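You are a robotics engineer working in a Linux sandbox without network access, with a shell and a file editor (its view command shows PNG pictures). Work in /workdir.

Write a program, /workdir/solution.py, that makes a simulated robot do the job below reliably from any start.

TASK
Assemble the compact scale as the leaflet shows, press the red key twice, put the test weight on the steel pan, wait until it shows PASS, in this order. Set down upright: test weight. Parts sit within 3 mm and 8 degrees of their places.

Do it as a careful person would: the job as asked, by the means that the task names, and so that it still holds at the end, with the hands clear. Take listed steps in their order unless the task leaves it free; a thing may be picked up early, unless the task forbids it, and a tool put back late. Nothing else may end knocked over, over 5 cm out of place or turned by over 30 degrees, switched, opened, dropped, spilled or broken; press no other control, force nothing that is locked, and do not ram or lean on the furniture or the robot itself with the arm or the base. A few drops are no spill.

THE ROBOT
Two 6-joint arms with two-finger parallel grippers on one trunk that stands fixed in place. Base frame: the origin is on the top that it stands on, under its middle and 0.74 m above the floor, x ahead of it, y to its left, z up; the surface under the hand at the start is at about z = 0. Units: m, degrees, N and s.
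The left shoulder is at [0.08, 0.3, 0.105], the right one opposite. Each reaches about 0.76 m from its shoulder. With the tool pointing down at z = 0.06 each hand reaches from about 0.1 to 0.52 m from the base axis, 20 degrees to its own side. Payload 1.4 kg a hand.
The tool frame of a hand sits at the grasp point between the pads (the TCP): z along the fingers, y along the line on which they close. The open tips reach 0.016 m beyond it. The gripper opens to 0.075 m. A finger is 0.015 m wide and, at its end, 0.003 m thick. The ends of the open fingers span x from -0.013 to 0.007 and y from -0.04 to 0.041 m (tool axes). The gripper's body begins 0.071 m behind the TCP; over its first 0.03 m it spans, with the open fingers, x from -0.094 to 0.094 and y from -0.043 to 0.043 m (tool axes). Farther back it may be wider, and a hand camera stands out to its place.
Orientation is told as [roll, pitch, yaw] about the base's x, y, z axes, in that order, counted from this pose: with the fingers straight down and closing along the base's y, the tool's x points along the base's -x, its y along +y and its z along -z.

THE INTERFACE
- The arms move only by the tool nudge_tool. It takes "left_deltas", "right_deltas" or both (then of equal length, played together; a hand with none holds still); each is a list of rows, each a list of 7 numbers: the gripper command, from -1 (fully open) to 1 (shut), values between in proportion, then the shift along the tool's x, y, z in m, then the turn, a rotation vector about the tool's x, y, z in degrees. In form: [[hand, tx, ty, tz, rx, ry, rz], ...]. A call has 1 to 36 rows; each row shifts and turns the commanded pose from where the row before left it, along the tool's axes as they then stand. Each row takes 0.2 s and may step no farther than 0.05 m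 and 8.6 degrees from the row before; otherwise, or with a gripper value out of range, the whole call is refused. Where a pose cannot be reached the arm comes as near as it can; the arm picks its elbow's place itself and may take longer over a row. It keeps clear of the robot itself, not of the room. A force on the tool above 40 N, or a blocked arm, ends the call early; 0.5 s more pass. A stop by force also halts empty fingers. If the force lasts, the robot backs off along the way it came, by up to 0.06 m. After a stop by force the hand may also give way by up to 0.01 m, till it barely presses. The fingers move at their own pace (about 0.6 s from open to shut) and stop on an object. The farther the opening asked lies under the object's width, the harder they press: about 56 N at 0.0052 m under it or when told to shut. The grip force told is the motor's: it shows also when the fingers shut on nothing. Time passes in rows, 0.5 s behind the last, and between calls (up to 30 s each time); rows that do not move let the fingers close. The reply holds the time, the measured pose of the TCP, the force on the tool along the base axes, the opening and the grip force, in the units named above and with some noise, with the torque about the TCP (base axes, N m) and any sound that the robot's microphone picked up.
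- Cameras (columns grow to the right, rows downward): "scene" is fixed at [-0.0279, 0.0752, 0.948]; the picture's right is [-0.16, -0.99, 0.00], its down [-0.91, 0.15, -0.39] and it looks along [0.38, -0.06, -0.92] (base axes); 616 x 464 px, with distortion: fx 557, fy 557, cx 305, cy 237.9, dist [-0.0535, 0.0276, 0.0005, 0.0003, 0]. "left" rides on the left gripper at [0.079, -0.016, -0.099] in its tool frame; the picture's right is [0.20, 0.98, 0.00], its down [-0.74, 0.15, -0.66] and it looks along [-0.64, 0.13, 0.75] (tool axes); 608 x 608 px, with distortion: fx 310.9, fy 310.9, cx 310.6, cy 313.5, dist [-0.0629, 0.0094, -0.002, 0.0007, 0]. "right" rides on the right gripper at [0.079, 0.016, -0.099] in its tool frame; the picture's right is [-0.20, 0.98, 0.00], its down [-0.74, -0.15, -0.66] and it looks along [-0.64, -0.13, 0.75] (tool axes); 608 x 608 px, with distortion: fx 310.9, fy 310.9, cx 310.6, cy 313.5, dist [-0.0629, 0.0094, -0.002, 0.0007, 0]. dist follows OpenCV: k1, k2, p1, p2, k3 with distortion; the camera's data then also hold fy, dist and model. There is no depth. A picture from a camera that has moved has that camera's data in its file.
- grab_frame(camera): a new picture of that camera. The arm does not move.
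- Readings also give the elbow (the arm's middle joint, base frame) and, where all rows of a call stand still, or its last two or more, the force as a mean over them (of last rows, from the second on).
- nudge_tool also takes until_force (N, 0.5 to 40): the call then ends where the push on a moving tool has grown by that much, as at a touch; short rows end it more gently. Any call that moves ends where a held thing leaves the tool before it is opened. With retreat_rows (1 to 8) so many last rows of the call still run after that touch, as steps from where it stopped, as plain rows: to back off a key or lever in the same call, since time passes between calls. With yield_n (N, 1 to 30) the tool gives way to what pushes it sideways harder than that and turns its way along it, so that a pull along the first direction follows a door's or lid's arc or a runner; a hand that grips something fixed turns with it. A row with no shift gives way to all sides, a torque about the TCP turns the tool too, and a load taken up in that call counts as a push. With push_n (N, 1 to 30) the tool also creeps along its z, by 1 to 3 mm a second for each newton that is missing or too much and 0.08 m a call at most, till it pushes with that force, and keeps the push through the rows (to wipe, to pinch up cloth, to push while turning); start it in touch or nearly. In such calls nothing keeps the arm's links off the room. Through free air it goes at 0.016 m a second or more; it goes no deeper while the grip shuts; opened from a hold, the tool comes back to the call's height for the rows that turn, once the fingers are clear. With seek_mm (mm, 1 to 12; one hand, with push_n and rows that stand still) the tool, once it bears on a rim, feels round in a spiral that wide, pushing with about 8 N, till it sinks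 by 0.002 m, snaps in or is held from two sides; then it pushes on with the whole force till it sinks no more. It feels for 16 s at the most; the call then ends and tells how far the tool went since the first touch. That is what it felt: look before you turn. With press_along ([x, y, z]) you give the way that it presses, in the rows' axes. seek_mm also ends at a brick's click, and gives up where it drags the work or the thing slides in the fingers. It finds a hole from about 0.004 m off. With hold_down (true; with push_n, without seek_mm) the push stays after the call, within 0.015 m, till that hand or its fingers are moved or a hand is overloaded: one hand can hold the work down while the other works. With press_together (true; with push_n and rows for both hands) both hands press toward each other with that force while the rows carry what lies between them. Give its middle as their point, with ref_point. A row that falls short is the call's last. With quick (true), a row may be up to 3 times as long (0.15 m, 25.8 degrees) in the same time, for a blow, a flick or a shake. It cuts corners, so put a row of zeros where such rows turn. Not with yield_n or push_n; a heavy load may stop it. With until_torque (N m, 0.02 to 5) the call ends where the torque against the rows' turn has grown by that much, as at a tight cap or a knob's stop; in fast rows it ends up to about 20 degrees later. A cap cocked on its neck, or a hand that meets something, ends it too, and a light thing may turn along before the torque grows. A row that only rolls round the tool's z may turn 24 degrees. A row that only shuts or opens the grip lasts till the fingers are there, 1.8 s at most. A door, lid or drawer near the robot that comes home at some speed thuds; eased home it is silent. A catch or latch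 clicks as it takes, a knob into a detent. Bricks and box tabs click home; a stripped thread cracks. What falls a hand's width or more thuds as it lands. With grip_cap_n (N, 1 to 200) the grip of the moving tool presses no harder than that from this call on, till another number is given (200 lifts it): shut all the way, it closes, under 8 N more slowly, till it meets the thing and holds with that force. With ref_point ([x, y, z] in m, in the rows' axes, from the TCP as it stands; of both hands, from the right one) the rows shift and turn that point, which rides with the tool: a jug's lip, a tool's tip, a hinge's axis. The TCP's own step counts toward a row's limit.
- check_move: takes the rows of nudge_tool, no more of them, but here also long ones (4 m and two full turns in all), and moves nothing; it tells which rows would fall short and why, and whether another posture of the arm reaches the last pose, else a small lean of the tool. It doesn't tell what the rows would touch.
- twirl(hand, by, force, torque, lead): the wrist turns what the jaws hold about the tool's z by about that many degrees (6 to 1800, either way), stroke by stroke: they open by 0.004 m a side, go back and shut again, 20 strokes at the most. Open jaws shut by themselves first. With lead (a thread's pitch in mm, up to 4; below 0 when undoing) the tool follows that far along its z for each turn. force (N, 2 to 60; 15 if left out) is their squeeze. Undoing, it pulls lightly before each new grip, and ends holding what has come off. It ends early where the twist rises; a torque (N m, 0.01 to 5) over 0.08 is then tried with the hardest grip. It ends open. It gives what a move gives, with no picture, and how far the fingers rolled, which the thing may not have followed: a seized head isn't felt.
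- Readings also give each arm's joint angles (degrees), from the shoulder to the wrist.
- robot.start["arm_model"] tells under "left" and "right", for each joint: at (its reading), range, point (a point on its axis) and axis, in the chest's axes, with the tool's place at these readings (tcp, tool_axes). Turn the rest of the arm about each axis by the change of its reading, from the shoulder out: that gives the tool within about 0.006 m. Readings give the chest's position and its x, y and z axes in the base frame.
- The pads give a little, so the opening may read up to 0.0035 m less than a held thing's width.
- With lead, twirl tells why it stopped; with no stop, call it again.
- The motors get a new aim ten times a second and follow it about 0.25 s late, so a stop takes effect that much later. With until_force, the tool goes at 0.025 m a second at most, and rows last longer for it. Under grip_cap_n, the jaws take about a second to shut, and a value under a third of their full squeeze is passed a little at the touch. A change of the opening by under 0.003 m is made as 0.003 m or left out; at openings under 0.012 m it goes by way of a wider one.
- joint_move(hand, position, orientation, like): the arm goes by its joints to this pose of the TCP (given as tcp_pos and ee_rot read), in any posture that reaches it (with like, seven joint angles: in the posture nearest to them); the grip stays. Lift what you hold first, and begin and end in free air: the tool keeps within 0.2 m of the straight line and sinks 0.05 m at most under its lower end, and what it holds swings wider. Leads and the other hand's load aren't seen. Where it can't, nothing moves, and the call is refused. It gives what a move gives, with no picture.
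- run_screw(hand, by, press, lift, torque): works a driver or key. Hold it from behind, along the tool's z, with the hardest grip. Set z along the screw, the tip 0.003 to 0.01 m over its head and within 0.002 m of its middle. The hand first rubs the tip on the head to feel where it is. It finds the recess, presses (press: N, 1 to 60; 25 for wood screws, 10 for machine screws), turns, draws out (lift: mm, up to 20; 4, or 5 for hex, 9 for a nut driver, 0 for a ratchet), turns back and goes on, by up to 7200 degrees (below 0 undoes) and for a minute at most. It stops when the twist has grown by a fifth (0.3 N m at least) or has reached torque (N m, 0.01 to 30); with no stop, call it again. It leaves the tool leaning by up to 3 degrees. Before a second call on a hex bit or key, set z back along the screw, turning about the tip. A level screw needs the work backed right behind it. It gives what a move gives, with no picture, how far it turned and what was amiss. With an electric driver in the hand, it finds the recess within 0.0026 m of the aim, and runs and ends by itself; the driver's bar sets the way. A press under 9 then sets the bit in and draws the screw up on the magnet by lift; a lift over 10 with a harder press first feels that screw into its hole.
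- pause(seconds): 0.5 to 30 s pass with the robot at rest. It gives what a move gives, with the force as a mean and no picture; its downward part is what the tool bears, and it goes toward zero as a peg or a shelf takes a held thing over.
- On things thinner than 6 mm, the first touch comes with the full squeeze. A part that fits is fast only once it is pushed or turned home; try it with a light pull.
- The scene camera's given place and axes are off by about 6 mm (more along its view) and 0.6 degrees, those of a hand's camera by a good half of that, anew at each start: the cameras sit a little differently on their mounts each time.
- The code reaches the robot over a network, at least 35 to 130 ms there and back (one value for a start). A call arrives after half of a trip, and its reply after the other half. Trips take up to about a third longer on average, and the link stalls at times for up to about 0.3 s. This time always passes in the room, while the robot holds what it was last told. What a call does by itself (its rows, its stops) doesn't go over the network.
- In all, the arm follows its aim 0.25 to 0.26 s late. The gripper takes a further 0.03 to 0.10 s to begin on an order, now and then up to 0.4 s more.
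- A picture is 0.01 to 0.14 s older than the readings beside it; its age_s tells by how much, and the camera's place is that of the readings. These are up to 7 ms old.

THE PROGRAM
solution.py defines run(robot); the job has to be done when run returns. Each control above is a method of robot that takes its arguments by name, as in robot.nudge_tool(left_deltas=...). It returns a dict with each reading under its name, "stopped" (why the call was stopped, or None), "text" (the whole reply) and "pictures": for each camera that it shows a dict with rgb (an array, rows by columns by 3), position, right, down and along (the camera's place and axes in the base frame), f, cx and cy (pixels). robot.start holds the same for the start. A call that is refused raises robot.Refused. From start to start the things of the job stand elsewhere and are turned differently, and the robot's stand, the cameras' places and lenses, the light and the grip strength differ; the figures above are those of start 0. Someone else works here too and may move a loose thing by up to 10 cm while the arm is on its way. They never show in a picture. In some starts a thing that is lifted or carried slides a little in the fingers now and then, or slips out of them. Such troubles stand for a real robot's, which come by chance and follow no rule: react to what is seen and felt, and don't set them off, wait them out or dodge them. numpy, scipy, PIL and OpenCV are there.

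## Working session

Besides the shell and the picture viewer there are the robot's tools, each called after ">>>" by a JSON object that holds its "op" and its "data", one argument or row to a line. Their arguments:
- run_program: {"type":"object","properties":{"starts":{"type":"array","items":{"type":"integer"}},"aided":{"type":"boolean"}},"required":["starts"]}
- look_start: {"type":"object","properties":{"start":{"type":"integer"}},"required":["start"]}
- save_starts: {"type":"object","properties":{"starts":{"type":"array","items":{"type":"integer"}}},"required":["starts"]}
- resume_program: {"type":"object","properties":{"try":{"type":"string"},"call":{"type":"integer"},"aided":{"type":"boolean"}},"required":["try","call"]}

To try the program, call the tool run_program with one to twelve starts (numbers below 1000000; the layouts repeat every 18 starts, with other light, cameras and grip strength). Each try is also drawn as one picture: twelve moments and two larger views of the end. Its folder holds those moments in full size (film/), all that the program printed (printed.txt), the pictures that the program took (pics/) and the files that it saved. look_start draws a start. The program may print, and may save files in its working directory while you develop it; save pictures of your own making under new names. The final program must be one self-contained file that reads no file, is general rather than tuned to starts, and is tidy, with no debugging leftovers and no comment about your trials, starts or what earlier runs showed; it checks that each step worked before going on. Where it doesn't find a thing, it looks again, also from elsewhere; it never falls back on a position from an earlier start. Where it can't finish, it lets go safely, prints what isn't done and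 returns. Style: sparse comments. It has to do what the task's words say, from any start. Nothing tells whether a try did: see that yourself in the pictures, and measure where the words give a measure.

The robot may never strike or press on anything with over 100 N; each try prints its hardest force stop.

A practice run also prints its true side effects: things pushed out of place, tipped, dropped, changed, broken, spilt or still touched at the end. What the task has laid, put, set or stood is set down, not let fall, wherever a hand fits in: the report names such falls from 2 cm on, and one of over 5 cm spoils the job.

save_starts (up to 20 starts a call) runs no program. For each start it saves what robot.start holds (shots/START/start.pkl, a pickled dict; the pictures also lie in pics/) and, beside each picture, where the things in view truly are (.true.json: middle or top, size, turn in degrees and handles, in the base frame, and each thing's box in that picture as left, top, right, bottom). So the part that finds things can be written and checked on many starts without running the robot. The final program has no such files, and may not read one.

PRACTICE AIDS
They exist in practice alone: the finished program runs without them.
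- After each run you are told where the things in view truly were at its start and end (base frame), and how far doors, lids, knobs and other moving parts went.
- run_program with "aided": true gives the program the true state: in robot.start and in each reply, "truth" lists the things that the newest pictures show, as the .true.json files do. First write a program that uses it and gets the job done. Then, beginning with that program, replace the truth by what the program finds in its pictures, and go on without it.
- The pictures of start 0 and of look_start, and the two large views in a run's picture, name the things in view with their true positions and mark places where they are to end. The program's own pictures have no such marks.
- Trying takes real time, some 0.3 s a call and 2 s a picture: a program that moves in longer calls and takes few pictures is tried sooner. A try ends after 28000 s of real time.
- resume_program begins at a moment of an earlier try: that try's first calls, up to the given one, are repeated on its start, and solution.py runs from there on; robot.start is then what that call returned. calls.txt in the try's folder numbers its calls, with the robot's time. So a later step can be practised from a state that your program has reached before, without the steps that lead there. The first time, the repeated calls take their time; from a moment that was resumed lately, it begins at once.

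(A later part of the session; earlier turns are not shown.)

```bash
cd /workdir && wc -l src/*.py && cat src/p9_job.py
```

```text
  117 src/p1_geom.py
   67 src/p2_kin.py
  219 src/p3_vision.py
  189 src/p4_models.py
  221 src/p5_arm.py
  100 src/p6_terrain.py
  239 src/p7_find.py
   76 src/p8_plan.py
  615 src/p9_job.py
 1843 total

# ---------------------------------------------------------------- the job

class Astray(Failed):
    """A part is not where it was thought to be."""


class Part:
    """A part and its pose. While it is held, grasp is the tool's pose in its frame, and taken is that at the pick."""

    def __init__(self, kind, M):
        self.kind, self.pose, self.snapped = kind, M, False
        self.arm, self.grasp, self.taken, self.origin, self.width = None, None, None, None, 0.0

    @property
    def solids(self):
        return [move(self.pose, corners) for corners in self.kind.solids]

    @property
    def middle(self):
        return move(self.pose, self.kind.middle)

    def bulk(self):
        """Points all over the hand and the part in it."""
        return np.vstack([skin(self.width, self.arm.side), move(inv(self.grasp), self.kind.points)])

    def squashed(self):
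        """The part's shape between the fingers."""
        if not self.kind.give:
            return self.kind.shape
        across, share = self.taken[:3, 1], max(0, 1 - (self.arm.width + MM) / self.width)
        return Shape([(corners - share * np.outer(corners @ across, across), colour) for corners, colour in self.kind.shape.solids])

    def in_hand(self, view, slides, lower=0.0):
        """Fits the part as it was taken, or so much lower; it may have slid along the given tool directions."""
        doubt, about = spread([0.7, 1.5, 0.7], [0.4, 0.5, 0.4]), adjoint(self.taken @ shift(PAD))
        slides = np.array(slides) * [1, 0, 1] * 1.2 * MM
        doubt[3:, 3:] += slides.T @ slides
        return fit(self.squashed(), [view], shift(-lower * Z) @ self.arm.tool @ inv(self.taken), about @ doubt @ about.T)


def miss(kind, M, goal):
    """How far a part at M is from the goal: the shift of its middle and its turn, in world axes."""
    twin = min(kind.twins, key=lambda twin: norm(rotvec((M @ twin)[:3, :3] @ goal[:3, :3].T)))
    R = aligning(goal[:3, 2], M[:3, 2]) if kind.round else (M @ twin)[:3, :3] @ goal[:3, :3].T
    return move(M, kind.middle) - move(goal, kind.middle), rotvec(R)


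def sits(M, seat):
    off, turned = miss(seat.kind, M, seat.pose)
    return norm(off) < seat.tolerance and norm(turned) < 5 * DEG


def centred(grasp, planned):
    """The grasp that results when the fingers close on a part and square it up."""
    return planned @ exp(log(inv(planned) @ grasp) * [0, 1, 0, 1, 0, 1])


def clearance(tool, points, terrain):
    """The lift from the given pose after which the points are clear of everything near them."""
    return shift(Z * (max(0, -terrain.gaps(tool[None], points)[0, 2]) + 4 * MM))


class Job:
    SPOTS = np.array([(-0.15, 0.06), (-0.12, 0.25), (0.04, 0.28), (0.04, 0.14), (-0.05, 0.17)])
    UNSEEN = solid(rectangle(-30, 0, 230, 420), 0, 72)
    NUDGES = np.array([(0, 0, 0), (0, 0, 0), (0, -1.2, 0), (0, 1.2, 0), (1.2, 0, 0), (-1.2, 0, 0)]) * MM
    ORDER = (BATTERY, GUARD, SEAL, SUPPORT, COVER, PAN, LEVEL, WEIGHT)

    def __init__(self, robot):
        self.robot = robot
        scale = find_scale(View(robot.start["pictures"]["scene"]))
        if scale.score < 0.5:
            raise Failed("the scale is not to be seen")
        self.arms = [Arm(robot, side, inv(flattened(scale.pose))) for side in SIDES]
        self.todo = [seat.kind for seat in ASSEMBLY + [WEIGHING]]
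        self.loose, self.fitted, self.unseen, self.handled, self.barred = [], [], [self.UNSEEN], {}, set()

    @property
    def clutter(self):
        origin = np.mean([move(arm.base, arm.chain.points[0]) - arm.chain.points[0] for arm in self.arms], 0)
        return [BODY, *FITTINGS, *PEGS, *[corners + origin * [1, 1, 0] for corners in STAND]]

    def solids(self, but=None):
        return [corners for part in self.loose + self.fitted if part is not but for corners in part.solids]

    def terrain(self, but=None):
        return Terrain([PLANK, *LEAFLET, *self.clutter, *self.solids(but), *self.unseen])

    def isolate(self, views, part):
        """Sets of views to judge a part by: with all else covered and, on or next to the scale, as they are."""
        covered = [view.without(self.clutter + self.solids(part), 1) for view in views]
        near = (np.abs(move(part.pose, part.kind.crust)[:, :2]) < BODY[:, :2].max(0) + 4 * MM).all(1).any()
        return [covered, views] if near else [covered]

    # ------------------------------------------------------------ getting about

    def travel(self, arm, goals, terrain, points=None):
        """Takes the hand to the first of the goals to which there is a free way."""
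        self.make_room(arm)
        for goal in goals:
            way = route(arm, goal, terrain, skin(arm.opening, arm.side) if points is None else points)
            if way is not None:
                arm.parked = False
                return arm.run(way + way[-1:])
        return False

    def make_room(self, arm):
        for other in self.arms:
            if other is not arm:
                self.park(other)

    def park(self, arm):
        if not arm.parked:
            arm.fix, arm.opening = np.eye(4), arm.OPEN
            way = route(arm, arm.place(arm.rest), self.terrain(), skin(arm.opening, arm.side))
            arm.run(way or [q for q in (raised(arm, arm.tool, 0.06), arm.rest) if q is not None])
            arm.parked = True

    def look(self, arm):
        arm.fix = np.eye(4)
        view = arm.look()
        view.known = arm.register(view, self.solids()) or self.follow(view)
        keep(view, self)  #dbg
        return view

    def follow(self, view):
        """Takes the world frame along if the view shows the scale pushed aside; tells whether it does."""
        guesses = [pose(rot(Z * yaw * DEG), [*place, 0]) for place in circle(0.02, 4) for yaw in range(-9, 10, 3)]
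        for _, M in view.scan(SCALE, guesses, 45, 3.0)[:3]:
            covering = [move(M, corners) if part in self.fitted else corners
                        for part in self.loose + self.fitted for corners in part.solids]
            found = fit(SITE, [view.without(covering)], M, spread([0.1, 0.1, 3], [5, 5, 0.5]))
            if found.score > 0.85 and found.count > 300:
                back = inv(flattened(found.pose))
                note("!! FOLLOW", log(back) / UNITS)  #dbg
                for arm in self.arms:
                    arm.rebase(back)
                for part in self.loose:
                    part.pose = back @ part.pose if part.arm or not floor(part.middle) else part.pose
                view.pose = back @ view.pose
                return view.arm.register(view, self.solids())
        return False

    def observe(self, arm, point, distance, earlier=(), slant=25):
        """A view of the point from a new direction, in a list that is empty if there is none."""
        arm.fix, arm.opening, terrain = np.eye(4), arm.OPEN, self.terrain()
        if self.travel(arm, vantages(arm, np.asarray(point), distance, terrain, earlier, slant), terrain):
            return [self.look(arm)]
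        return []

    def close_ups(self, arm, part, slant):
        views = []
        for _ in range(2):
            views += self.observe(arm, part.middle, 0.165 + max(0, part.kind.middle[2] - 0.01) * 1.5, views, slant)
        return views

    # ------------------------------------------------------------ finding

    def calibrate(self, arm):
        views = []
        for x, distance in [(0, 0.26), (-0.02, 0.21), (0.02, 0.2), (-0.03, 0.19), (0, 0.19)] * 2:
            views += self.observe(arm, [x, 0, DECK], distance, views, 20)
            note("cal", arm.side, views[-1].known, views[-1].score)  #dbg
            if len(arm.sightings) >= 5:
                return views
        raise Failed("the %s camera does not find the scale" % arm.side)

    def survey(self):
        """Finds all loose parts anew. One that has been handled may have fallen anywhere."""
        before, self.loose, views, missing = self.loose, [], [], list(self.todo)
        self.unseen = [self.UNSEEN] + [solid(circle(80) + part.middle[:2] / MM, 0, 60 + kind.size[2] / MM)
                                       for kind, part in self.handled.items()]
        for attempt in range(3):
            for arm, sign in zip(self.arms, (1, -1)):
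                if not arm.sightings:
                    views += self.calibrate(arm)
                for x, y in self.SPOTS + attempt * np.array([-0.03, 0.03]):
                    views += self.observe(arm, [x, sign * y, BOARD], 0.25, views * attempt, 10 + 10 * attempt)
            for view in views:
                if not view.known:
                    view.pose = view.arm.predict(view.joints)[0]
            for kind in sorted(missing, key=lambda kind: (kind in self.handled, self.ORDER.index(kind))):
                clear = [view.without(self.clutter + self.solids(), 1) for view in views]
                found = detect(kind, clear, [part.pose for part in before if part.kind is kind])
                note("flat", kind.name, found.score, versus(self, Part(kind, found.pose))) if kind in self.handled or merit(found) <= kind.least else 0  #dbg
                if kind in self.handled:
                    found = self.search(kind, found, [[self.handled[kind].middle, -0.06 * X, 0.06 * X][attempt]])
                elif attempt and merit(found) <= kind.least:
                    found = self.search(kind, found, [])
                note("found", kind.name, found.score, versus(self, Part(kind, found.pose)))  #dbg
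                if merit(found) > kind.least:
                    self.loose.append(Part(kind, found.pose))
                    missing.remove(kind)
            if not missing:
                self.unseen = []
                return
        raise Failed("the %s cannot be found" % missing[0].name)

    def search(self, kind, found, points):
        """Tries to better a doubtful find by close looks at it and round the points, where a part may have fallen."""
        middle = move(found.pose, kind.middle)
        if found.count and all(norm(middle - point) > 0.08 for point in points):
            points = points + [middle]
        for x, y, _ in points:
            if merit(found) > 0.9:
                break
            views, centre = [], np.array([x, y, DECK])
            for slant in (8, 32, 32, 32):
                views += self.observe(self.arms[int(y < 0)], centre, 0.21 + kind.size[2], views, slant)
            note("search", centre / MM, len(views))  #dbg
            if views:
                terrain = Terrain([PLANK, *self.clutter, *self.solids()])
                found = max(found, detect_fallen(kind, views, terrain, centre), key=merit)
        return found

    def inspect(self, arm, part):
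        """Measures a part from near by, and checks that its neighbours have not been moved."""
        views = self.close_ups(arm, part, 28)
        for other in self.loose:
            if norm(other.middle - part.middle) < 0.16 and views:
                sets = [clearest(some, other.kind, other.pose, 2) for some in self.isolate(views, other)]
                fits = [(polish if other is part else measure)(other.kind, some, other.pose) for some in sets if some]
                if fits:
                    found = max(fits, key=merit)
                    note("inspect", other.kind.name, found.score, found.count, miss(other.kind, found.pose, other.pose)[0] / MM, versus(self, Part(other.kind, found.pose)))  #dbg
                    if found.score < other.kind.least - 0.1:
                        raise Astray("the %s is not where it was" % other.kind.name)
                    if other is part:
                        part.pose = found.pose

    def feel(self, part):
        arm = part.arm
        part.pose = arm.tool @ inv(part.grasp)
        if arm.emptied or arm.width < part.width - part.kind.give - 7 * MM:
            part.arm = None
            self.withdraw(arm)
            raise Astray("the %s has slipped from the hand" % part.kind.name)

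    def regard(self, part):
        """Looks how a held part sits in the hand, and where that is; tells whether it can be made out."""
        self.feel(part)
        arm = part.arm
        kind = part.kind  #dbg
        view, uprights = self.look(arm), [arm.tool[2, :3], (part.origin @ part.taken)[2, :3]]
        found = part.in_hand(view, uprights)
        if found.score < 0.5:
            height = np.ptp(move(part.pose, part.kind.corners)[:, 2])
            slid = max((part.in_hand(view, uprights, lower) for lower in np.arange(5 * MM, 6 * MM + height / 3, 7 * MM)), key=merit)
            note("  SLID" if slid.score > found.score + 0.15 else "  wide", found.score, slid.score)  #dbg
            found = slid if slid.score > found.score + 0.15 else found
        note("held", view.known, view.score, found.score, found.count, log(shift(-PAD) @ inv(part.taken) @ inv(found.pose) @ arm.tool @ shift(PAD)) / UNITS, arm.width / MM, versus(self, Part(kind, found.pose)))  #dbg
        seen = found.score > 0.3
        part.grasp = inv(found.pose) @ arm.tool if seen else part.grasp
        part.pose = arm.tool @ inv(part.grasp)
        mark(view, part)  #dbg
        return seen

    def watch(self, arm, word, looks):
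        """Waits for the display to show the word; gives all that was read."""
        views, read = [], []
        for attempt in range(looks):
            if attempt % 3 == 0:
                views += self.observe(arm, DISPLAY, 0.15, views, 15)
            else:
                self.robot.pause(seconds=0.5 + 0.2 * attempt)
                views.append(self.look(arm))
            read += [read_display(view) for view in views[-1:]]
            note("display", word, read[-1:])  #dbg
            if word in read:
                break
        return read

    # ------------------------------------------------------------ handling

    def approach(self, step, barred):
        """Takes the open hand over a part; gives the lift that is left to go down, or bars a pose of the move."""
        arm, terrain = step.arm, self.terrain()
        self.make_room(arm)
        arm.opening = min(step.width + step.spare, arm.OPEN)
        rise = clearance(step.tool, skin(arm.opening, arm.side), terrain)
        if not arm.allows([arm.joints(step.place)]):
            barred.add((arm, step.place.tobytes()))
        elif arm.allows([arm.joints(step.tool)]) and self.travel(arm, [shift(12 * MM * Z) @ rise @ step.tool], terrain):
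            return rise
        else:
            barred.add((arm, step.tool.tobytes()))
        return None

    def pick(self, part, step, rise):
        """Takes the part under the hand and lifts it."""
        arm, kind, planned = step.arm, part.kind, inv(part.pose) @ step.tool
        for _ in range(3):
            arm.descend(rise @ part.pose @ planned, 3 * MM, 4 * MM)
            view, about = self.look(arm), adjoint(inv(part.pose) @ shift(part.middle))
< truncated lines 306-326 >
...if found.score > 0.3 else part.taken
        arm.load, arm.unsure = kind.weight, 10.0
        arm.glide(shift(Z * (0.025 + arm.load * 1.5 * MM)) @ arm.tool, pace=0.3)
        self.regard(part)

    def withdraw(self, arm):
        arm.load, arm.unsure = 0.0, 10.0
        way = [raised(arm, arm.tool, height) for height in (0.008, 0.02, 0.04)]
        arm.run([q for q in way if q is not None] or [arm.aim], 0.4)

    def release(self, part, spare):
        arm, part.arm = part.arm, None
        arm.grip(part.width + spare, grip_cap_n=200)
        self.withdraw(arm)

    def carry(self, part, goal):
        """Brings the held part over the goal; gives the lift that is left to go down, or None."""
        arm, terrain = part.arm, self.terrain(part)
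        rise = clearance(goal @ part.grasp, part.bulk(), terrain)
        high = shift(arm.headroom * Z) @ rise @ goal @ part.grasp
        if arm.chain.margin(arm.joints(np.array([high, goal @ part.grasp]))).min() > 0.7 * DEG:
            near = norm((arm.tool - high)[:2, 3]) < 8 * MM and norm(log(inv(high) @ arm.tool)[:3]) < 6 * DEG
            if near or self.travel(arm, [high], terrain, part.bulk()):
                if arm.load and not near:
                    self.regard(part)
                return rise
        self.feel(part)
        return None

    def set_aside(self, part, first=()):
        """Sets the held part down on a free spot."""
        arm, kind, terrain = part.arm, part.kind, self.terrain(part)

        def others():
            spots = [goal for goal, _ in stages(kind, part.pose, terrain)]
            for goals, lift in itertools.product((spots, [part.origin]), (0, 4 * MM, 9 * MM)):
                options = [grasp_costs(arm, kind, shift(lift * Z) @ goal, terrain, part.grasp[None], np.array([part.width]), REACHING)
                           for goal in goals]
                for cost, tools in sorted(options, key=lambda option: option[0].min())[:8]:
                    if np.isfinite(cost).any():
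                        yield tools[cost.argmin(), 0] @ inv(part.grasp)

        for goal in itertools.chain(first, others()):
            rise = self.carry(part, goal)
            if rise is not None:
                self.regard(part)
                arm.descend(rise @ goal @ part.grasp, 3 * MM, 4 * MM)
                arm.glide(goal @ part.grasp, free=False)
                arm.push(1.5 + arm.load)
                upright = pose(aligning(goal[:3, 2], Z) @ goal[:3, :3], goal[:3, 3]) if goal[2, 2] > 0.7 else goal
                part.pose = shift(sinkage(kind, upright, terrain) * Z) @ upright
                note("aside", goal[:3, 3] / MM)  #dbg
                return self.release(part, REACHING)
        gap = terrain.gaps(arm.tool[None], part.bulk())[0, 0]
        arm.glide(shift(-gap * Z) @ arm.tool, free=False)
        part.pose = arm.tool @ inv(part.grasp)
        self.release(part, REACHING)
        raise Astray("the %s had to be set down where it was" % kind.name)

    def aim(self, part, goal):
        """Lines the held part up just above the goal; gives the lift that is left to go down, or None."""
        for attempt in range(4):
            rise = self.carry(part, goal)
            if rise is None:
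                return None
            part.arm.descend(rise @ goal @ part.grasp, 1.5 * MM, 3 * MM)
            seen = self.regard(part)
            off, turned = miss(part.kind, part.pose, rise @ goal)
            note("off", off / MM, turned / DEG)  #dbg
            if seen and norm(off[:2]) < (2.2 if part.kind.weight else 1.5) * MM and off[2] > -3.5 * MM and norm(turned) < 2 * DEG:
                return rise
        return None

    def lower(self, part, goal, rise, seat):
        """Lowers the held part into its seat and pushes it home; tells whether it got there."""
        arm, start = part.arm, part.arm.tool

        def within(height):
            seen = self.regard(part) or seat.pushes is not FIRM
            off, turned = miss(part.kind, part.pose, goal)
            note("within", height / MM, off / MM, turned / DEG, arm.reply[arm.side + "_ft_force"], arm.heard)  #dbg
            return seen and off[2] < height and norm(off[:2]) < 2.7 * MM and norm(turned) < 5 * DEG

        arm.heard, entry = "", min(rise[2, 3], (start - goal @ part.grasp)[2, 3]) - 3 * MM
        arm.glide(shift(entry * Z) @ goal @ part.grasp, goal @ part.grasp, free=False)
        if within(6.5 * MM) or "snap" in arm.heard:
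            for force in seat.pushes:
                if "snap" in arm.heard or not arm.push(force):
                    break
                note("push", force, *[a / u for a, u in zip(miss(part.kind, arm.tool @ inv(part.grasp), goal), (MM, DEG))], arm.reply[arm.side + "_ft_force"], arm.heard)  #dbg
            if seat.pushes:
                arm.push(0.5)
            else:
                arm.glide(shift(-1.5 * MM * Z) @ goal @ part.grasp, free=False)
            if "snap" in arm.heard or within(1.2 * MM if seat.pushes is FIRM else 4 * MM):
                return True
        arm.glide(shift(5 * MM * Z) @ start)
        return False

    def insert(self, part, goal, seat):
        """Puts the held part into its seat, if that can be done with the present grasp."""
        bias = np.zeros(3)
        for nudge in self.NUDGES:
            aimed = shift(bias if bias.any() else nudge) @ goal
            rise = self.aim(part, aimed)
            if rise is None:
                return False
            if self.lower(part, aimed, rise, seat):
                return True
            # A part that has landed on a rim is highest on that side.
            high = np.cross(Z, miss(part.kind, part.pose, aimed)[1])
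            bias = (aimed - goal)[:3, 3] - 1.2 * MM * unit(high) if norm(high) > 3.5 * DEG else np.zeros(3)
        return False

    def poise(self, point):
        """Holds shut fingertips just above the point; gives the arm and the tool pose that it has aimed at."""
        terrain, options = self.terrain(), []
        for arm in self.arms:
            costs, tools = grasp_costs(arm, TOUCH, shift(point), terrain, TOUCH.grasps, TOUCH.widths, 0)
            options += zip((costs + TOUCH.costs).ravel(), itertools.repeat(arm), tools.reshape(-1, 4, 4))
        for cost, arm, tool in sorted(options, key=lambda option: option[0])[:60]:
            self.make_room(arm)
            arm.opening = 0.0
            if np.isfinite(cost) and self.travel(arm, [shift(20 * MM * Z) @ tool], terrain):
                self.look(arm)
                arm.heard = ""
                arm.descend(tool, 1.5 * MM, 2 * MM)
                return arm, tool
        raise Failed("the fingertips cannot get to where they have to press")

    def tamp(self, part, seat):
        """Presses on a part that stands in its seat until it snaps in; tells whether it sits there then."""
        top = np.r_[part.middle[:2], move(part.pose, part.kind.corners)[:, 2].max()]
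        arm, tool = self.poise(top)
        arm.push(2, 4.5 * MM + (arm.tool - tool)[2, 3])
        for force in FIRM:
            if "snap" in arm.heard or not arm.push(force):
                break
            note("tamp", force, (arm.tool - tool)[:3, 3] / MM, arm.reply[arm.side + "_ft_force"], arm.heard)  #dbg
        arm.push(0.5)
        self.withdraw(arm)
        part.snapped = "snap" in arm.heard
        return part.snapped or self.seated(arm, part, seat)

    def seated(self, arm, part, seat):
        """Checks by sight that a part that was let go sits in its seat."""
        kind, part.pose = part.kind, seat.pose
        views = self.close_ups(arm, part, 30)
        there = fit(kind.shape, views, seat.pose, spread(5, 1.2), (4, 4, 3, 2, 2))
        found = there if there.score > SURE else polish(kind, views, seat.pose)
        note("SEATED", kind.name, there.score, *[a / u for a, u in zip(miss(kind, there.pose, seat.pose), (MM, DEG))], found.score, miss(kind, found.pose, seat.pose)[0] / MM, versus(self, Part(kind, there.pose)))  #dbg
        found = there if there.score > max(0.4, found.score - 0.15) else found
        if found.score < 0.4:
            raise Astray("the %s is not in its place" % kind.name)
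        part.pose = found.pose
        return sits(part.pose, seat)

    def fetch(self, seat):
        """Picks up a part for the seat; gives it, the move that was chosen and the part's goal."""
        def moves(part):
            terrain = self.terrain(part)
            sunk = sinkage(part.kind, part.pose, terrain)
            part.pose = shift(sunk * Z) @ part.pose if 0 < sunk < 2.5 * MM else part.pose
            return plan(self.arms, part.kind, part.pose, seat.pose, terrain)

        options = [(step, part) for part in self.loose if part.kind is seat.kind for step in itertools.islice(moves(part), 1)]
        for first, part in sorted(options, key=lambda option: option[0].cost):
            self.inspect(first.arm, part)
            barred = set(self.barred)
            for step in moves(part):
                if len(barred) < 150 and barred.isdisjoint((step.arm, M.tobytes()) for M in (step.tool, step.place)):
                    note("PLAN", part.kind.name, step.arm.side, step.cost, step.staged, step.width / MM, step.spare / MM, step.place[:3, 3] / MM, step.tool[:3, 2])  #dbg
                    goal, rise = step.place @ inv(step.tool) @ part.pose, self.approach(step, barred)
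                    if rise is not None:
                        self.pick(part, step, rise)
                        return part, step, goal
        raise Astray("there is no way to take the %s" % seat.kind.name)

    def bring(self, seat):
        """Makes one move towards filling the seat; gives the part if it then sits there."""
        part, step, goal = self.fetch(seat)
        if step.staged or not self.insert(part, goal, seat):
            self.barred.add((step.arm, step.place.tobytes()))
            self.set_aside(part, [goal] * step.staged)
            return None
        # A finger that rubs on a snapped part would lift the scale.
        arm, terrain = step.arm, self.terrain(part)
        narrow, wide = (terrain.gaps(arm.tool[None], skin(part.width + spare, arm.side))[0, 1] for spare in (LEAVING, REACHING))
        self.release(part, REACHING if wide > min(narrow, MM) - 0.3 * MM else LEAVING)
        note("release", narrow / MM, wide / MM, arm.width / MM)  #dbg
        part.snapped = "snap" in arm.heard
        return part if part.snapped or self.seated(arm, part, seat) else None

    def settled(self, seat):
        """A loose part that has been found sitting in the seat."""
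        return next((part for part in self.loose if part.kind is seat.kind and sits(part.pose, seat)), None)

    def undo(self, kind):
        """Counts a fitted part as loose again."""
        part = self.handled[kind] = next(part for part in self.fitted if part.kind is kind)
        self.fitted.remove(part)
        self.loose.append(part)
        self.todo.append(kind)
        return part

    def mend(self, seat):
        """Puts back a part that a falling one may have knocked out of its seat."""
        part = self.undo(seat.kind)
        try:
            self.seated(min(self.arms, key=lambda arm: arm.parked), part, seat)
        except Astray:
            self.survey()
        self.install(seat)

    # ------------------------------------------------------------ the steps

    def install(self, seat):
        for _ in range(10):
            try:
                part = self.settled(seat) or self.bring(seat)
                if part and seat.snaps and not part.snapped and not self.tamp(part, seat):
                    continue
            except Astray as trouble:
                print("Looking again: %s." % trouble)
                note("ASTRAY", trouble)  #dbg
                self.survey()
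                if seat is WEIGHING and WEIGHT in self.handled and not self.settled(seat):
                    self.mend(ASSEMBLY[-1])
                continue
            if part:
                note("DONE", part.kind.name)  #dbg
                part.pose = seat.pose
                self.loose.remove(part)
                self.fitted.append(part)
                self.todo.remove(part.kind)
                self.handled.pop(part.kind, None)
                return
        raise Failed("the %s does not go into its place" % seat.kind.name)

    def press(self, word):
        """Presses the red key once, after which the display shows the word."""
        for force in (4, 7, 11):
            arm, tool = self.poise(KEY)
            arm.push(force, 6 * MM + (arm.tool - tool)[2, 3], pace=0.05)
            note("pressing", force, (arm.tool - tool)[:3, 3] / MM, arm.reply[arm.side + "_ft_force"], arm.heard)  #dbg
            arm.glide(shift(20 * MM * Z) @ tool, pace=0.5)
            if word in self.watch(arm, word, 4) or "click" in arm.heard:
                return
        raise Failed("the red key does not respond")

    def wait_for_pass(self, repeats=2):
        read = []
        for arm in sorted(self.arms, key=lambda arm: arm.parked):
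            read += self.watch(arm, "PASS", 8)
            if "PASS" in read:
                return
        if not repeats or read.count("SOOO") + read.count("CAL") < 4:
            raise Failed("the display does not show PASS")
        print("The scale has not taken the test weight; calibrating again.")
        self.undo(WEIGHT)
        self.set_aside(self.fetch(WEIGHING)[0])
        read = self.watch(self.arms[0], "SOOO", 4)
        for word in [] if "SOOO" in read else ["SOOO"] if "CAL" in read else ["CAL", "SOOO"]:
            self.press(word)
        self.install(WEIGHING)
        self.wait_for_pass(repeats - 1)

    def clear_away(self):
        """Sets down whatever is still held, and takes both hands back."""
        for part in self.loose:
            if part.arm:
                with contextlib.suppress(Astray):
                    self.set_aside(part)
        for arm in self.arms:
            self.park(arm)


def run(robot):
    steps = [("find the parts", Job.survey)]
    steps += [("fit the " + seat.kind.name, partial(Job.install, seat=seat)) for seat in ASSEMBLY]
    steps += [("press the red key", partial(Job.press, word="CAL")),
              ("press the red key again", partial(Job.press, word="SOOO")),
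              ("put the test weight on the pan", partial(Job.install, seat=WEIGHING)),
              ("wait for PASS", Job.wait_for_pass)]
    job = None
    try:
        job = Job(robot)
        _STATE["job"] = job  #dbg
        while steps:
            steps[0][1](job)
            del steps[0]
        print("The scale is assembled and shows PASS.")
    except Exception as trouble:
        note("!! STOP", __import__("traceback").format_exc())  #dbg
        print("Stopped: %s. Not done: %s." % (trouble, "; ".join(name for name, _ in steps)))
    try:
        if job:
            job.clear_away()
    except Exception as trouble:
        print("The hands are not clear: %s." % trouble)
```

```bash
cd /workdir && cat src/p4_models.py
```

```text
# ---------------------------------------------------------------- the things of the job
# The world frame has the base's axes and lies on the table under the middle of the scale.

def chamfered(x, y, a, b, low, high, edge):
    return np.vstack([solid(rectangle(x, y, a, b), low, high - edge), solid(rectangle(x, y, a - edge, b - edge), high)])


BOARD, DECK = 9 * MM, 30 * MM
SCALE = Shape([], [
    (solid(rectangle(0, 0, 97.65, 51.66, 2.6), 30), LIGHT),
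    *[(solid(rectangle(x, 5.64, 4.96, 9.19), 30), BLUE) for x in (56.5, 79.5)],
    *[(solid(rectangle(x, -8.4, 4.96, 4.85), 30), -BLUE) for x in (56.5, 79.5)],
    (solid(rectangle(-73.5, 16, 15.4, 28.9, 1.5), 30, 30.6), -LIGHT),
    (solid(rectangle(-73.5, 16, 12.04, 26.05), 30.6), LIGHT + YELLOW),
    (solid(rectangle(-63, -34, 7.46, 12.03, 3), 30.5, 33.5), RED),
    (solid(rectangle(-86, -34, 7.46, 12.03, 3), 30.5, 33.5), -LIGHT),
    *[(chamfered(x, y, 3, 3, 30, 35.3, 1), -LIGHT) for x in (-39, 31) for y in (-23.5, 23.5)],
    *[(solid(rectangle(68, y, 21, 1.57), 30, 42.6), -LIGHT) for y in (-27.19, 27.19)]])

SITE = Shape([], SCALE.marks + [(solid(rectangle(0, 0, 135.25, 260.3), 9), GREEN)])
KEY, DISPLAY = np.array([[-63, -34, 33.5], [-73.5, 16, 30.6]]) * MM
PEGS = [solid(rectangle(x, y, 2, 2), 9, 18) for x in (-93, -75, -49, -31) for y in (110, 145)]
PEGS += [solid(rectangle(-65, -125, 4.5, 4.5), 9, 23), solid(rectangle(0, 0, 111, 34), 9, 17),
         solid(rectangle(0, 0, 61, 65), 9, 17)]
PLANK = solid(rectangle(0, 0, 135, 260), 0, 9)
BODY = solid(rectangle(0, 0, 103, 57, 8), 9, 30)
FITTINGS = [corners for corners, _ in SCALE.marks[7:]]
FITTINGS += [solid(circle(10) + [-4, 0], 30, 39), solid(rectangle(-4, 0, 4.5, 4.5), 30, 50)]
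FITTINGS += [solid(rectangle(x, y, 1.6, 2.2), 30, 38) for x in (47.6, 65.4, 70.6, 88.4) for y in (-18, 18)]
LEAFLET = [solid(rectangle(300 + z / 5, 0, 148 - z / 5, 290), 0, z + 12) for z in range(0, 265, 12)]
# The robot's own post and feet, in its base frame.
STAND = [solid(circle(52), 0, 600), *[solid(rectangle(60, y, 40, 102), 0, 2.5) for y in (-300, 300)],
         *[solid(circle(58) + [66, y], 0, 150) for y in (-300, 300)]]


def lattice(corners, step, hollow):
    """Points all through the bounds of a solid, or only on their top and sides."""
    spans = [np.linspace(a, b, int((b - a) / step) + 2) for a, b in zip(corners.min(0), corners.max(0))]
    points = np.stack(np.meshgrid(*spans), -1)
    kept = np.ones(points.shape[:3], bool)
    kept[1:-1, 1:-1, :-1] = not hollow
    points[..., :2] *= np.minimum(1, norm(corners[:, :2]).max() / (norm(points[..., :2]) + 1e-9))[..., None]
    return points[kept]


class Kind:
    """A sort of part. Its frame has z along its axis, and starts at its foot (a battery's middle)."""

    def __init__(self, name, shape, holds, turns, force=40, give=0.0, body=None, rests=("standing",), least=0.55, weight=0.0):
        self.name, self.shape, self.rests, self.least = name, shape, rests, least
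        self.force, self.give, self.weight = force, give, weight
        self.solids = body or [corners for corners, _ in shape.solids]
        self.corners = np.vstack(self.solids)
        self.middle = (self.corners.max(0) + self.corners.min(0)) / 2
        self.size, self.round = np.ptp(self.corners, axis=0), turns > 2
        self.points = lattice(self.corners, 8 * MM, False)
        self.crust = np.vstack([lattice(corners, 5 * MM, True) for corners in self.solids])
        self.twins = np.array([turn(Z * angle) for angle in np.arange(turns) * 2 * np.pi / turns])
        self.grasps, self.widths, self.costs = (np.array(a) for a in zip(*holds))


def holds(across, width, point, pitches, cost=0.0, upward=Z, leeway=45):
    """Grasps that close along `across` with the ends of the pads round the point (mm).

    A forward pitch brings the camera over the part, from where it judges the part's place best.
    """
    upright = np.c_[np.cross(across, -upward), across, -upward]
    return [(pose(upright @ rot(Y * pitch * DEG), np.array(point) * MM) @ shift(-PAD), width * MM,
             cost + ((pitch - 16) / leeway) ** 2) for pitch in pitches]


def endwise(length, middle):
    return [hold for across in (Z, -Z) for hold in holds(across, length, (0, 0, middle), [0], ROUGH, upward=Y)]


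def hoop(inner, outer, height, count=12):
    arcs = circle(1, 3 * count)
    arcs = [np.roll(arcs, -3 * k, 0)[:4] for k in range(count)]
    return [solid(np.vstack([outer * arc, inner * arc[::3]]), 0, height) for arc in arcs]


def painted(colour, solids):
    return Shape([(corners, colour) for corners in solids])


PAD = np.array([0.5, 0, 12.5]) * MM
PITCHES, STEEP, ASKEW = range(-32, 33, 8), (-64, -56, -48, 48, 56, 64), (-106, -90, -76, 76, 90, 106)
# A grasp of this cost only serves to get a part out of an awkward place.
ROUGH, WIDE = 6.0, range(-64, 65, 16)
BATTERY = Kind(
    "battery",
    Shape([(lathe((6.9, -24.15), (6.9, 9.8)), BLUE), (lathe((6.9, 9.8), (6.9, 23.2)), -BLUE)],
          [(lathe((6.9, -24.15)), -BLUE), (lathe((6.9, 23.2)), BLUE)], layered=True, sleeve=True),
    [hold for across in (X, -X) for hold in holds(across, 14, (0, -0.5, 0), PITCHES, upward=Y, leeway=22)]
    + [hold for across, z in itertools.product((X, -X), (-16, 16))
       for hold in holds(across, 14, (0, -0.5, z), (-56, -36, 0, 36, 56), ROUGH, upward=Y)] + endwise(50, 0),
    turns=48, body=[lathe((7, -25), (7, 25))], rests=("lying",))
COVER = Kind(
    "battery cover", painted(DARK, [solid(rectangle(0, 0, 31.5, 24.5, 1), 0, 18)]),
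    holds(Y, 49, (0, 0, 9), (*PITCHES, *STEEP)) + holds(X, 63, (0, 0, 9), (*PITCHES, *STEEP), 1.0), turns=2)
LEVEL = Kind(
    "bubble level",
    Shape([(lathe((7.2, 0), (7.6, 0.6), (7.6, 14), (7.1, 14.6)), YELLOW)], [(lathe((6.6, 14.8)), LIME)], glossy=True),
    holds(Y, 16, (0, 0, 11), PITCHES) + holds(Y, 16, (0, 0, 8), STEEP + ASKEW)
    + holds(Y, 16, (0, 0, 3), (-40, 40, *STEEP), ROUGH, upward=-Z) + endwise(15, 7.5),
    turns=24, body=[lathe((8, 0), (8, 15))], rests=("standing", "lying"))
SEAL = Kind(
    "dust seal", painted(RED, hoop(11, 15, 8.6)),
    holds(Y, 30, (0, 0, 5.5), range(-64, 65, 8)) + holds(Y, 30, (0, 0, 7), PITCHES, 2.0),
    turns=24, force=1.5, give=9 * MM, rests=("standing", "lying"))
GUARD = Kind(
    "pan guard",
    painted(BLUE, [solid(wall, 0, 17.8) for s in (-1, 1)
                   for wall in (rectangle(s * 28.45, 0, 1.35, 41.4), rectangle(0, s * 40.05, 29.8, 1.35))]),
    [hold for y in (0, -10, 10) for hold in holds(X, 60, (0, y, 10), (*PITCHES, *STEEP), abs(y) / 20)]
    + [hold for y in (-40, 40) for hold in holds(Y, 2.7, (0, y, 10), WIDE, ROUGH)]
    + [hold for x in (-28.5, 28.5) for hold in holds(X, 2.7, (x, 0, 10), WIDE, ROUGH + 1)], turns=2, force=25)
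SUPPORT = Kind(
    "pan support",
    painted(DARK, [solid(rectangle(0, 0, 7.9, 7.9), 0, 13.6), solid(rectangle(0, 0, 6.2, 30), 5.5, 12.7),
                   *[chamfered(0, y, 22.1, 3.9, 4.5, 13.7, 1.4) for y in (-29.7, 29.7)]]),
    holds(X, 16, (0, 0, 8), PITCHES[1:-1]) + holds(X, 16, (0, 0, 11), PITCHES[1:-1], 1.0)
    + holds(Y, 67, (0, 0, 10), (*PITCHES, *STEEP), 2.0)
    + [hold for y in (-30, 30) for hold in holds(X, 44, (0, y, 10), (*PITCHES, *STEEP), 3.0)]
    + [hold for x, y in rectangle(0, 0, 16, 29.7) for hold in holds(Y, 7.8, (x, y, 9), WIDE, ROUGH)], turns=2)
PAN = Kind(
    "steel pan", painted(ANY, [solid(rectangle(0, 0, 24.4, 35.9, 0.5), 10)]),
    holds(X, 49, (0, 0, 8), (*PITCHES, *STEEP)) + holds(X, 49, (0, 0, 9.5), PITCHES, 1.0) + holds(Y, 72, (0, 0, 6), WIDE, ROUGH),
    turns=2, force=25, body=[solid(rectangle(0, 0, 24.5, 36), 0, 10)], least=0.65)
WEIGHT = Kind(
    "test weight",
    Shape([(lathe((18, 0), (18.8, 1), (18.8, 49)), ANY), (lathe((18.8, 49), (14.5, 52.5)), ANY),
           (lathe((13.5, 57), (16.4, 60), (16.4, 63.5), (13.3, 66)), ANY)], layered=True),
    holds(Y, 38, (0, 0, 33), PITCHES) + [(shift(G[:3, 2] * 5 * MM) @ G, width, cost) for G, width, cost in
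                                         holds(Y, 38, (0, 0, 30), (-64, -58, -52, -46, 46, 52, 58, 64) + ASKEW)]
    + endwise(66, 33),
    turns=24, force=200, rests=("standing", "lying"), least=0.4, weight=4.9)
TOUCH = Kind("red key", painted(RED, [lathe((1, 0))]), holds(Y, 0, (0, 0, 8), PITCHES), turns=24)

# A seat has the pushes that take a part home; they end at the snap, if it has one.
Seat = namedtuple("Seat", "kind pose pushes snaps tolerance", defaults=[2.5 * MM])
CROSSWISE = rot(Z * np.pi / 2)
FIRM = (5, 8, 12, 16, 21, 27)
ASSEMBLY = [
    Seat(BATTERY, pose(rot(X * np.pi / 2), [0.0795, 0, 0.037]), FIRM, True),
    Seat(BATTERY, pose(rot(X * np.pi / 2), [0.0565, 0, 0.037]), FIRM, True),
    Seat(COVER, pose(CROSSWISE, [0.068, 0, DECK]), FIRM, True),
    Seat(LEVEL, shift([-0.022, -0.042, 0.0245]), (4, 6), True),
    Seat(SEAL, shift([-0.004, 0, DECK]), (2,), False),
    Seat(GUARD, pose(CROSSWISE, [-0.004, 0, DECK]), (4,), False),
    Seat(SUPPORT, pose(CROSSWISE, [-0.004, 0, 0.0395]), FIRM, True),
    Seat(PAN, pose(CROSSWISE, [-0.004, 0, 0.0455]), (3,), False)]
WEIGHING = Seat(WEIGHT, shift([-0.004, 0, 0.0555]), (), False, 10 * MM)

# A finger's sections from its tip up: z, its back edge in x, its front edge, its thickness.
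FINGER = np.array([[16, -3.5, 4.5, 2.3], [11, -7, 7, 3.2], [0, -15, 7, 5.3], [-12, -24, 7, 7.6],
                   [-36, -44, 7, 18], [-48, -65, 7, 24], [-58, -94, 7, 29], [-72, -94, 7, 35]])


def finger(width, heights):
    """Corners of one finger's sections at the given heights."""
    back, front, thick = (np.interp(-np.asarray(heights), -FINGER[:, 0], FINGER[:, k]) for k in (1, 2, 3))
    corners = [np.c_[x, y + width / 2 / MM, heights] for x in (back, front) for y in (0 * thick, thick)]
    return np.stack(corners, 1) * MM


def gripper(width):
    """Convex solids of a hand in its tool frame."""
    sections = finger(width, FINGER[:, 0])
    pieces = [sections[a:b].reshape(-1, 3) for a, b in ((0, 4), (3, 5), (4, 8))]
    return pieces + [p * [1, -1, 1] for p in pieces] + [solid(rectangle(-43, 0, 51, 51), -70, -95)]


def skin(width, side):
    """Points all over a hand and its camera, in its tool frame."""
    heights = [16, 13, 10, 6, 2, -3, -8, -14, -21, -28, -36, -43, -50, -58]
    points = []
    for back, outer_back, front, outer_front in finger(width, heights):
        count = int((front - back)[0] / (3 * MM + (0.016 - back[2]) / 7)) + 2
        points += [np.linspace(back, front, count), np.linspace(outer_back, outer_front, count)]
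    points = np.vstack(points)
    camera = 16 if side == "right" else -16
    rest = [solid(rectangle(x, 0, 0, y), -70, -92) for x in (-97, -43, 10) for y in (0, 25, 52, 36 + width / 2 / MM)]
    rest += [solid(circle(r, 8) + [x, y], *z) for r, x, y, z in (
        (33, -44, 0, (-120, -150)), (55, -44, 0, (-170, -200)), (0, 79, camera, (-92,)),
        (20, 81, camera, (-90,)), (32, 86, camera, (-102, -130)))]
    return np.unique(np.vstack([points, points * [1, -1, 1], *rest]), axis=0)
```

```bash
cd /workdir && cat src/p5_arm.py; sed -n 300,330p src/p9_job.py
```

```text
# ---------------------------------------------------------------- one arm

class Arm:
    """Moves an arm in the world frame, and learns its errors from pictures of the scale."""

    STICTION = np.array([0.18, 0.32, 0.24, 0.27, 0.2, 0.2]) * DEG
    FINE = np.array([0.05, 0.05, 0.06, 0.1, 0.1, 0.25]) * DEG
    STIFFNESS = np.array([80.0, 80.0, 80.0, 10.0, 10.0, 10.0])
    SAG = np.array([0.0, 0.06, 0.08, 0.24, 0.8, 0.0]) * DEG
    BACKLASH = 0.125 * DEG
    OPEN = 75 * MM
    # Doubt about the joint offsets, the camera's mount and the arm's foot.
    DOUBT = np.r_[np.array([0.5, 1, 1, 3, 1.5, 3, 0.3, 0.3, 0.3]) * DEG, np.array([4, 4, 6]) * MM,
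                  np.array([0.8, 0.8, 1.5]) * DEG, np.array([25, 20, 4]) * MM]

    def __init__(self, robot, side, base):
        self.robot, self.side = robot, side
        start = robot.start
        self.chain = Chain(start["arm_model"][side], np.array(start["chest position"]))
        self.foot = base @ shift(self.chain.points[0])
        self.errors = np.zeros(18)
        self.sightings = []
        self.fix = np.eye(4)
        self.slack, self.load, self.opening, self.parked = 0.0, 0.0, self.OPEN, True
        self.q, self.unsure, self.heard, self.emptied = None, 10.0, "", False
        self.read(start)
        self.aim, self.rest = self.q.copy(), self.q.copy()
        self.mount = inv(self.chain.forward(self.q)) @ View(start["pictures"][side]).pose

    @property
    def base(self):
        return self.foot @ exp(self.errors[12:]) @ shift(-self.chain.points[0])

    @property
    def camera(self):
        return self.mount @ exp(self.errors[6:12])

    @property
    def tool(self):
        return self.fix @ self.place(self.q + self.play(self.q))

    @property
    def headroom(self):
        """The least height at which to travel; a load makes the arm droop on the way."""
        return (10 + 3.5 * self.load) * MM

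    def play(self, q):
        """What backlash and weight add to the readings q."""
        M, points, axes = self.chain.frames(q)
        lever = move(M, [-0.02, 0, -0.11]) - points + self.load / 4.9 * (M[:3, 3] - points)
        return self.SAG * (np.cross(lever, -9.81 * Z) * axes).sum(1) + np.eye(6)[0] * self.slack

    def place(self, q):
        return self.base @ self.chain.forward(q + self.errors[:6])

    def joints(self, M):
        """Joint readings that put the tool at the pose or poses M."""
        return self.chain.solve(inv(self.fix @ self.base) @ M) - self.errors[:6]

    def track(self, q):
        if self.q is not None:
            self.slack = np.clip(self.slack - (q - self.q)[0], -self.BACKLASH, self.BACKLASH)
        self.q = q

    def read(self, reply):
        self.reply = reply  #dbg
        R = Rotation.from_euler("xyz", reply[self.side + "_ee_rot"], degrees=True).as_matrix() @ DOWN
        q = self.chain.solve(pose(R, reply[self.side + "_tcp_pos"]))
        self.track(q if np.isfinite(q).all() else np.delete(reply[self.side + "_joint angles"], 2) * DEG)
        self.width = reply[self.side + "_width"]

    def rows(self, way, pace):
        """Rows that lead from the present aim through the joint angles in way, in the steps that the robot resolves."""
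        rows, q = [], self.aim
        M = self.chain.forward(q)
        for goal in np.clip(way, self.chain.low + 0.3 * DEG, self.chain.high - 0.3 * DEG):
            path = [self.chain.forward(between) for between in np.linspace(q, goal, 7)]
            d = np.array([log(inv(a) @ b) for a, b in zip(path, path[1:])]) * 6
            count = int(max(*norm(d[:, 3:]) / 0.032, *norm(d[:, :3]) / (6.5 * DEG), *np.abs(goal - q) / (6 * DEG)) / pace) + 1
            for between in np.linspace(q, goal, count + 1)[1:]:
                d = log(inv(M) @ self.chain.forward(between))
                turning, shifting = np.round(d[:3] / DEG, 1), np.round(d[3:], 4)
                M = M @ exp(np.r_[turning * DEG, shifting])
                rows.append([float(a) for a in (1 - 2 * self.opening / self.OPEN, *shifting, *turning)])
            q = goal
        return rows

    def allows(self, way):
        """Whether the robot itself is out of the way."""
        rows = self.rows(way, 1.0)
        if len(rows) > 36:
            rows = self.rows(way, len(rows) / max(35 - len(way), 1))
        return "fall short" not in self.robot.check_move(**{self.side + "_deltas": rows[:36]})["text"]

    def run(self, way, pace=1.0, free=True, **options):
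        """Goes through the joint angles in way; tells whether nothing ended the move early."""
        rows = self.rows(way, pace)
        for first in range(0, len(rows), 36):
            reply = self.robot.nudge_tool(**{self.side + "_deltas": rows[first:first + 36]}, **options)
            self.heard += str(reply.get("heard", ""))
            if reply["stopped"] or any("out of reach" in key for key in reply):
                self.read(reply)
                self.aim, self.unsure = self.q.copy(), 10.0
                self.emptied |= "left the tool" in str(reply["stopped"])
                return False
        self.unsure += 0.3 + np.abs(way[-1] - self.q).max() / (5 * DEG)
        expected = self.q
        for goal in way:
            self.track(expected)
            expected = np.clip(expected, goal - self.STICTION, goal + self.STICTION)
        self.read(reply)
        # In free air the readings show where the command has really got to.
        trust = free * self.unsure / (self.unsure + 1)
        self.aim = np.clip(way[-1], self.chain.low, self.chain.high) + trust * (self.q - expected)
        self.unsure *= 1 - trust
        return True

    def grip(self, opening, **options):
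        self.opening = min(opening, self.OPEN)
        self.run([self.aim], free=False, **options)

    def clasp(self, force):
        """Shuts the fingers until they rest on something with that force."""
        for _ in range(4):
            before = self.width
            self.grip(0, grip_cap_n=force)
            if before - self.width < MM:
                break

    def target(self, M):
        q = self.joints(M)
        if not np.isfinite(q).all():
            raise Failed("the %s arm cannot reach" % self.side)
        return q - self.play(q)

    def glide(self, *stops, pace=0.2, free=True):
        """Goes straight from stop to stop. Joints that have to move are led by their friction, the others left slack."""
        way = []
        for start, end in zip((self.tool, *stops), stops):
            d = log(inv(start) @ end)
            way += [self.target(start @ exp(share * d)) for share in np.linspace(0, 1, int(norm(d[3:]) / 0.008) + 2)[1:]]
        change = way[-1] - self.q
        lead = np.where(np.abs(change) > self.FINE, np.sign(change) * self.STICTION, 0.3 * (self.aim - self.q))
        return self.run([q + lead for q in [self.q] + way + way[-1:]], pace, free)

    def descend(self, M, sideways, upward):
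        """Comes down to M, from above so that the joints' friction is known; tells whether it is within the limits."""
        for _ in range(4):
            off = (self.tool - M)[:3, 3]
            if off[2] < 1.5 * MM + norm(off[:2]):
                self.glide(shift(7 * MM * Z) @ M, pace=0.4)
            self.glide(M)
            off, turned = (self.tool - M)[:3, 3], log(self.tool @ inv(M))[:3]
            note("   align", off / MM, turned / DEG)  #dbg
            if norm(off[:2]) < sideways and abs(off[2]) < upward and norm(turned) < 1.5 * DEG:
                return True
        return False

    def push(self, force, depth=0.0, pace=0.3):
        """Presses down with the pads on what lies that far under them."""
        _, points, axes = self.chain.frames(self.q + self.errors[:6])
        torques = (np.cross(move(inv(self.base) @ self.tool, PAD) - points, -force * Z) * axes).sum(1)
        lead = np.clip(self.aim - self.q, -self.STICTION, self.STICTION) + torques / self.STIFFNESS
        return self.run([self.target(shift(-depth * Z) @ self.tool) + lead] * 2, pace, free=False)

    def look(self):
        view = View(self.robot.grab_frame(camera=self.side)["pictures"][self.side])
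        view.arm, view.joints, view.pose = self, self.q + self.play(self.q), self.tool @ self.camera
        return view.without([move(self.tool, corners) for corners in gripper(self.width)], 3)

    def predict(self, joints):
        """The camera's pose, its twist for each of the arm's errors, and the noise that remains."""
        tool, points, axes = self.chain.frames(joints + self.errors[:6])
        base = self.base
        camera = base @ tool @ self.camera
        J = np.c_[adjoint(base) @ np.vstack([axes.T, np.cross(points, axes).T]), adjoint(camera),
                  adjoint(base @ shift(self.chain.points[0]))]
        A = adjoint(base @ tool)
        return camera, J, A @ spread(0.07, 0.3) @ A.T

    def calibrate(self):
        """Fits the arm's errors to all sightings of the scale."""
        for _ in range(3):
            normal = np.diag(self.DOUBT ** -2.0)
            pull = -normal @ self.errors
            for joints, camera, doubt in self.sightings:
                predicted, J, noise = self.predict(joints)
                miss, weight = log(camera @ inv(predicted)), np.linalg.inv(doubt + noise)
                if len(self.sightings) > 4:
                    weight /= 1 + miss @ weight @ miss / 40
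                normal, pull = normal + J.T @ weight @ J, pull + J.T @ weight @ miss
            self.errors = self.errors + np.linalg.solve(normal, pull)
        self.doubt = np.linalg.inv(normal)

    def rebase(self, M):
        self.foot = M @ self.foot
        self.sightings = [(joints, M @ camera, doubt) for joints, camera, doubt in self.sightings]

    def register(self, view, covering=()):
        """Finds the scale in a fresh view, and corrects the view and the arm by it."""
        if not self.sightings:
            self.calibrate()
        clear = view.without(covering)
        _, J, noise = self.predict(view.joints)
        doubt = 4 * (J @ self.doubt @ J.T + noise)
        found = fit(SITE, [clear], np.eye(4), doubt, (5, 4, 3, 2, 2))
        if found.score < 0.75 and len(self.sightings) < 5:
            guesses = np.random.default_rng(0).multivariate_normal(np.zeros(6), doubt / 3, 100)
            tries = [fit(SCALE, [clear], M, doubt + spread(1, 5), (12, 10, 8, 6, 6, 4, 4, 3, 2, 2))
                     for _, M in clear.scan(SCALE, map(exp, guesses), 45, 3.0)[:4]]
            found = max(tries + [found], key=lambda result: result.score)
        view.score = found.score
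        if found.score < (0.75 if len(self.sightings) < 5 else 0.6) or found.count < 60:
            return False
        view.pose = inv(found.pose) @ view.pose
        self.sightings.append((view.joints, view.pose, np.linalg.inv(found.information + np.linalg.inv(spread(3, 10)))))
        self.calibrate()
        self.fix = view.pose @ inv(self.predict(view.joints)[0])
        return True

            if found.score < kind.least - 0.15:
                raise Astray("the %s is not under the hand" % kind.name)
            part.pose = found.pose
            if norm(off[:2]) < 3 * MM:
                break
        arm.descend(part.pose @ planned, 1.8 * MM, 1.3 * MM)
        part.arm, part.width, part.origin, self.handled[kind], arm.emptied = arm, step.width, part.pose, part, False
        note("down", log(inv(part.pose @ planned) @ arm.tool) / UNITS)  #dbg
        arm.clasp(kind.force)
        note("shut", arm.width / MM, step.width / MM, arm.reply[arm.side + "_grasp_force"])  #dbg
        if not -6 * MM - kind.give < arm.width - step.width < 3 * MM:
            self.release(part, step.spare)
            raise Astray("the fingers missed the %s" % kind.name)
        view = self.look(arm)
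        part.taken = centred(inv(part.pose) @ arm.tool, planned)
        found = part.in_hand(view, [np.cross(arm.tool[2, :3], Y)])
        part.grasp = part.taken = inv(found.pose) @ arm.tool if found.score > 0.3 else part.taken
        arm.load, arm.unsure = kind.weight, 10.0
        arm.glide(shift(Z * (0.025 + arm.load * 1.5 * MM)) @ arm.tool, pace=0.3)
        self.regard(part)

    def withdraw(self, arm):
        arm.load, arm.unsure = 0.0, 10.0
        way = [raised(arm, arm.tool, height) for height in (0.008, 0.02, 0.04)]
        arm.run([q for q in way if q is not None] or [arm.aim], 0.4)

    def release(self, part, spare):
        arm, part.arm = part.arm, None
        arm.grip(part.width + spare, grip_cap_n=200)
        self.withdraw(arm)
```

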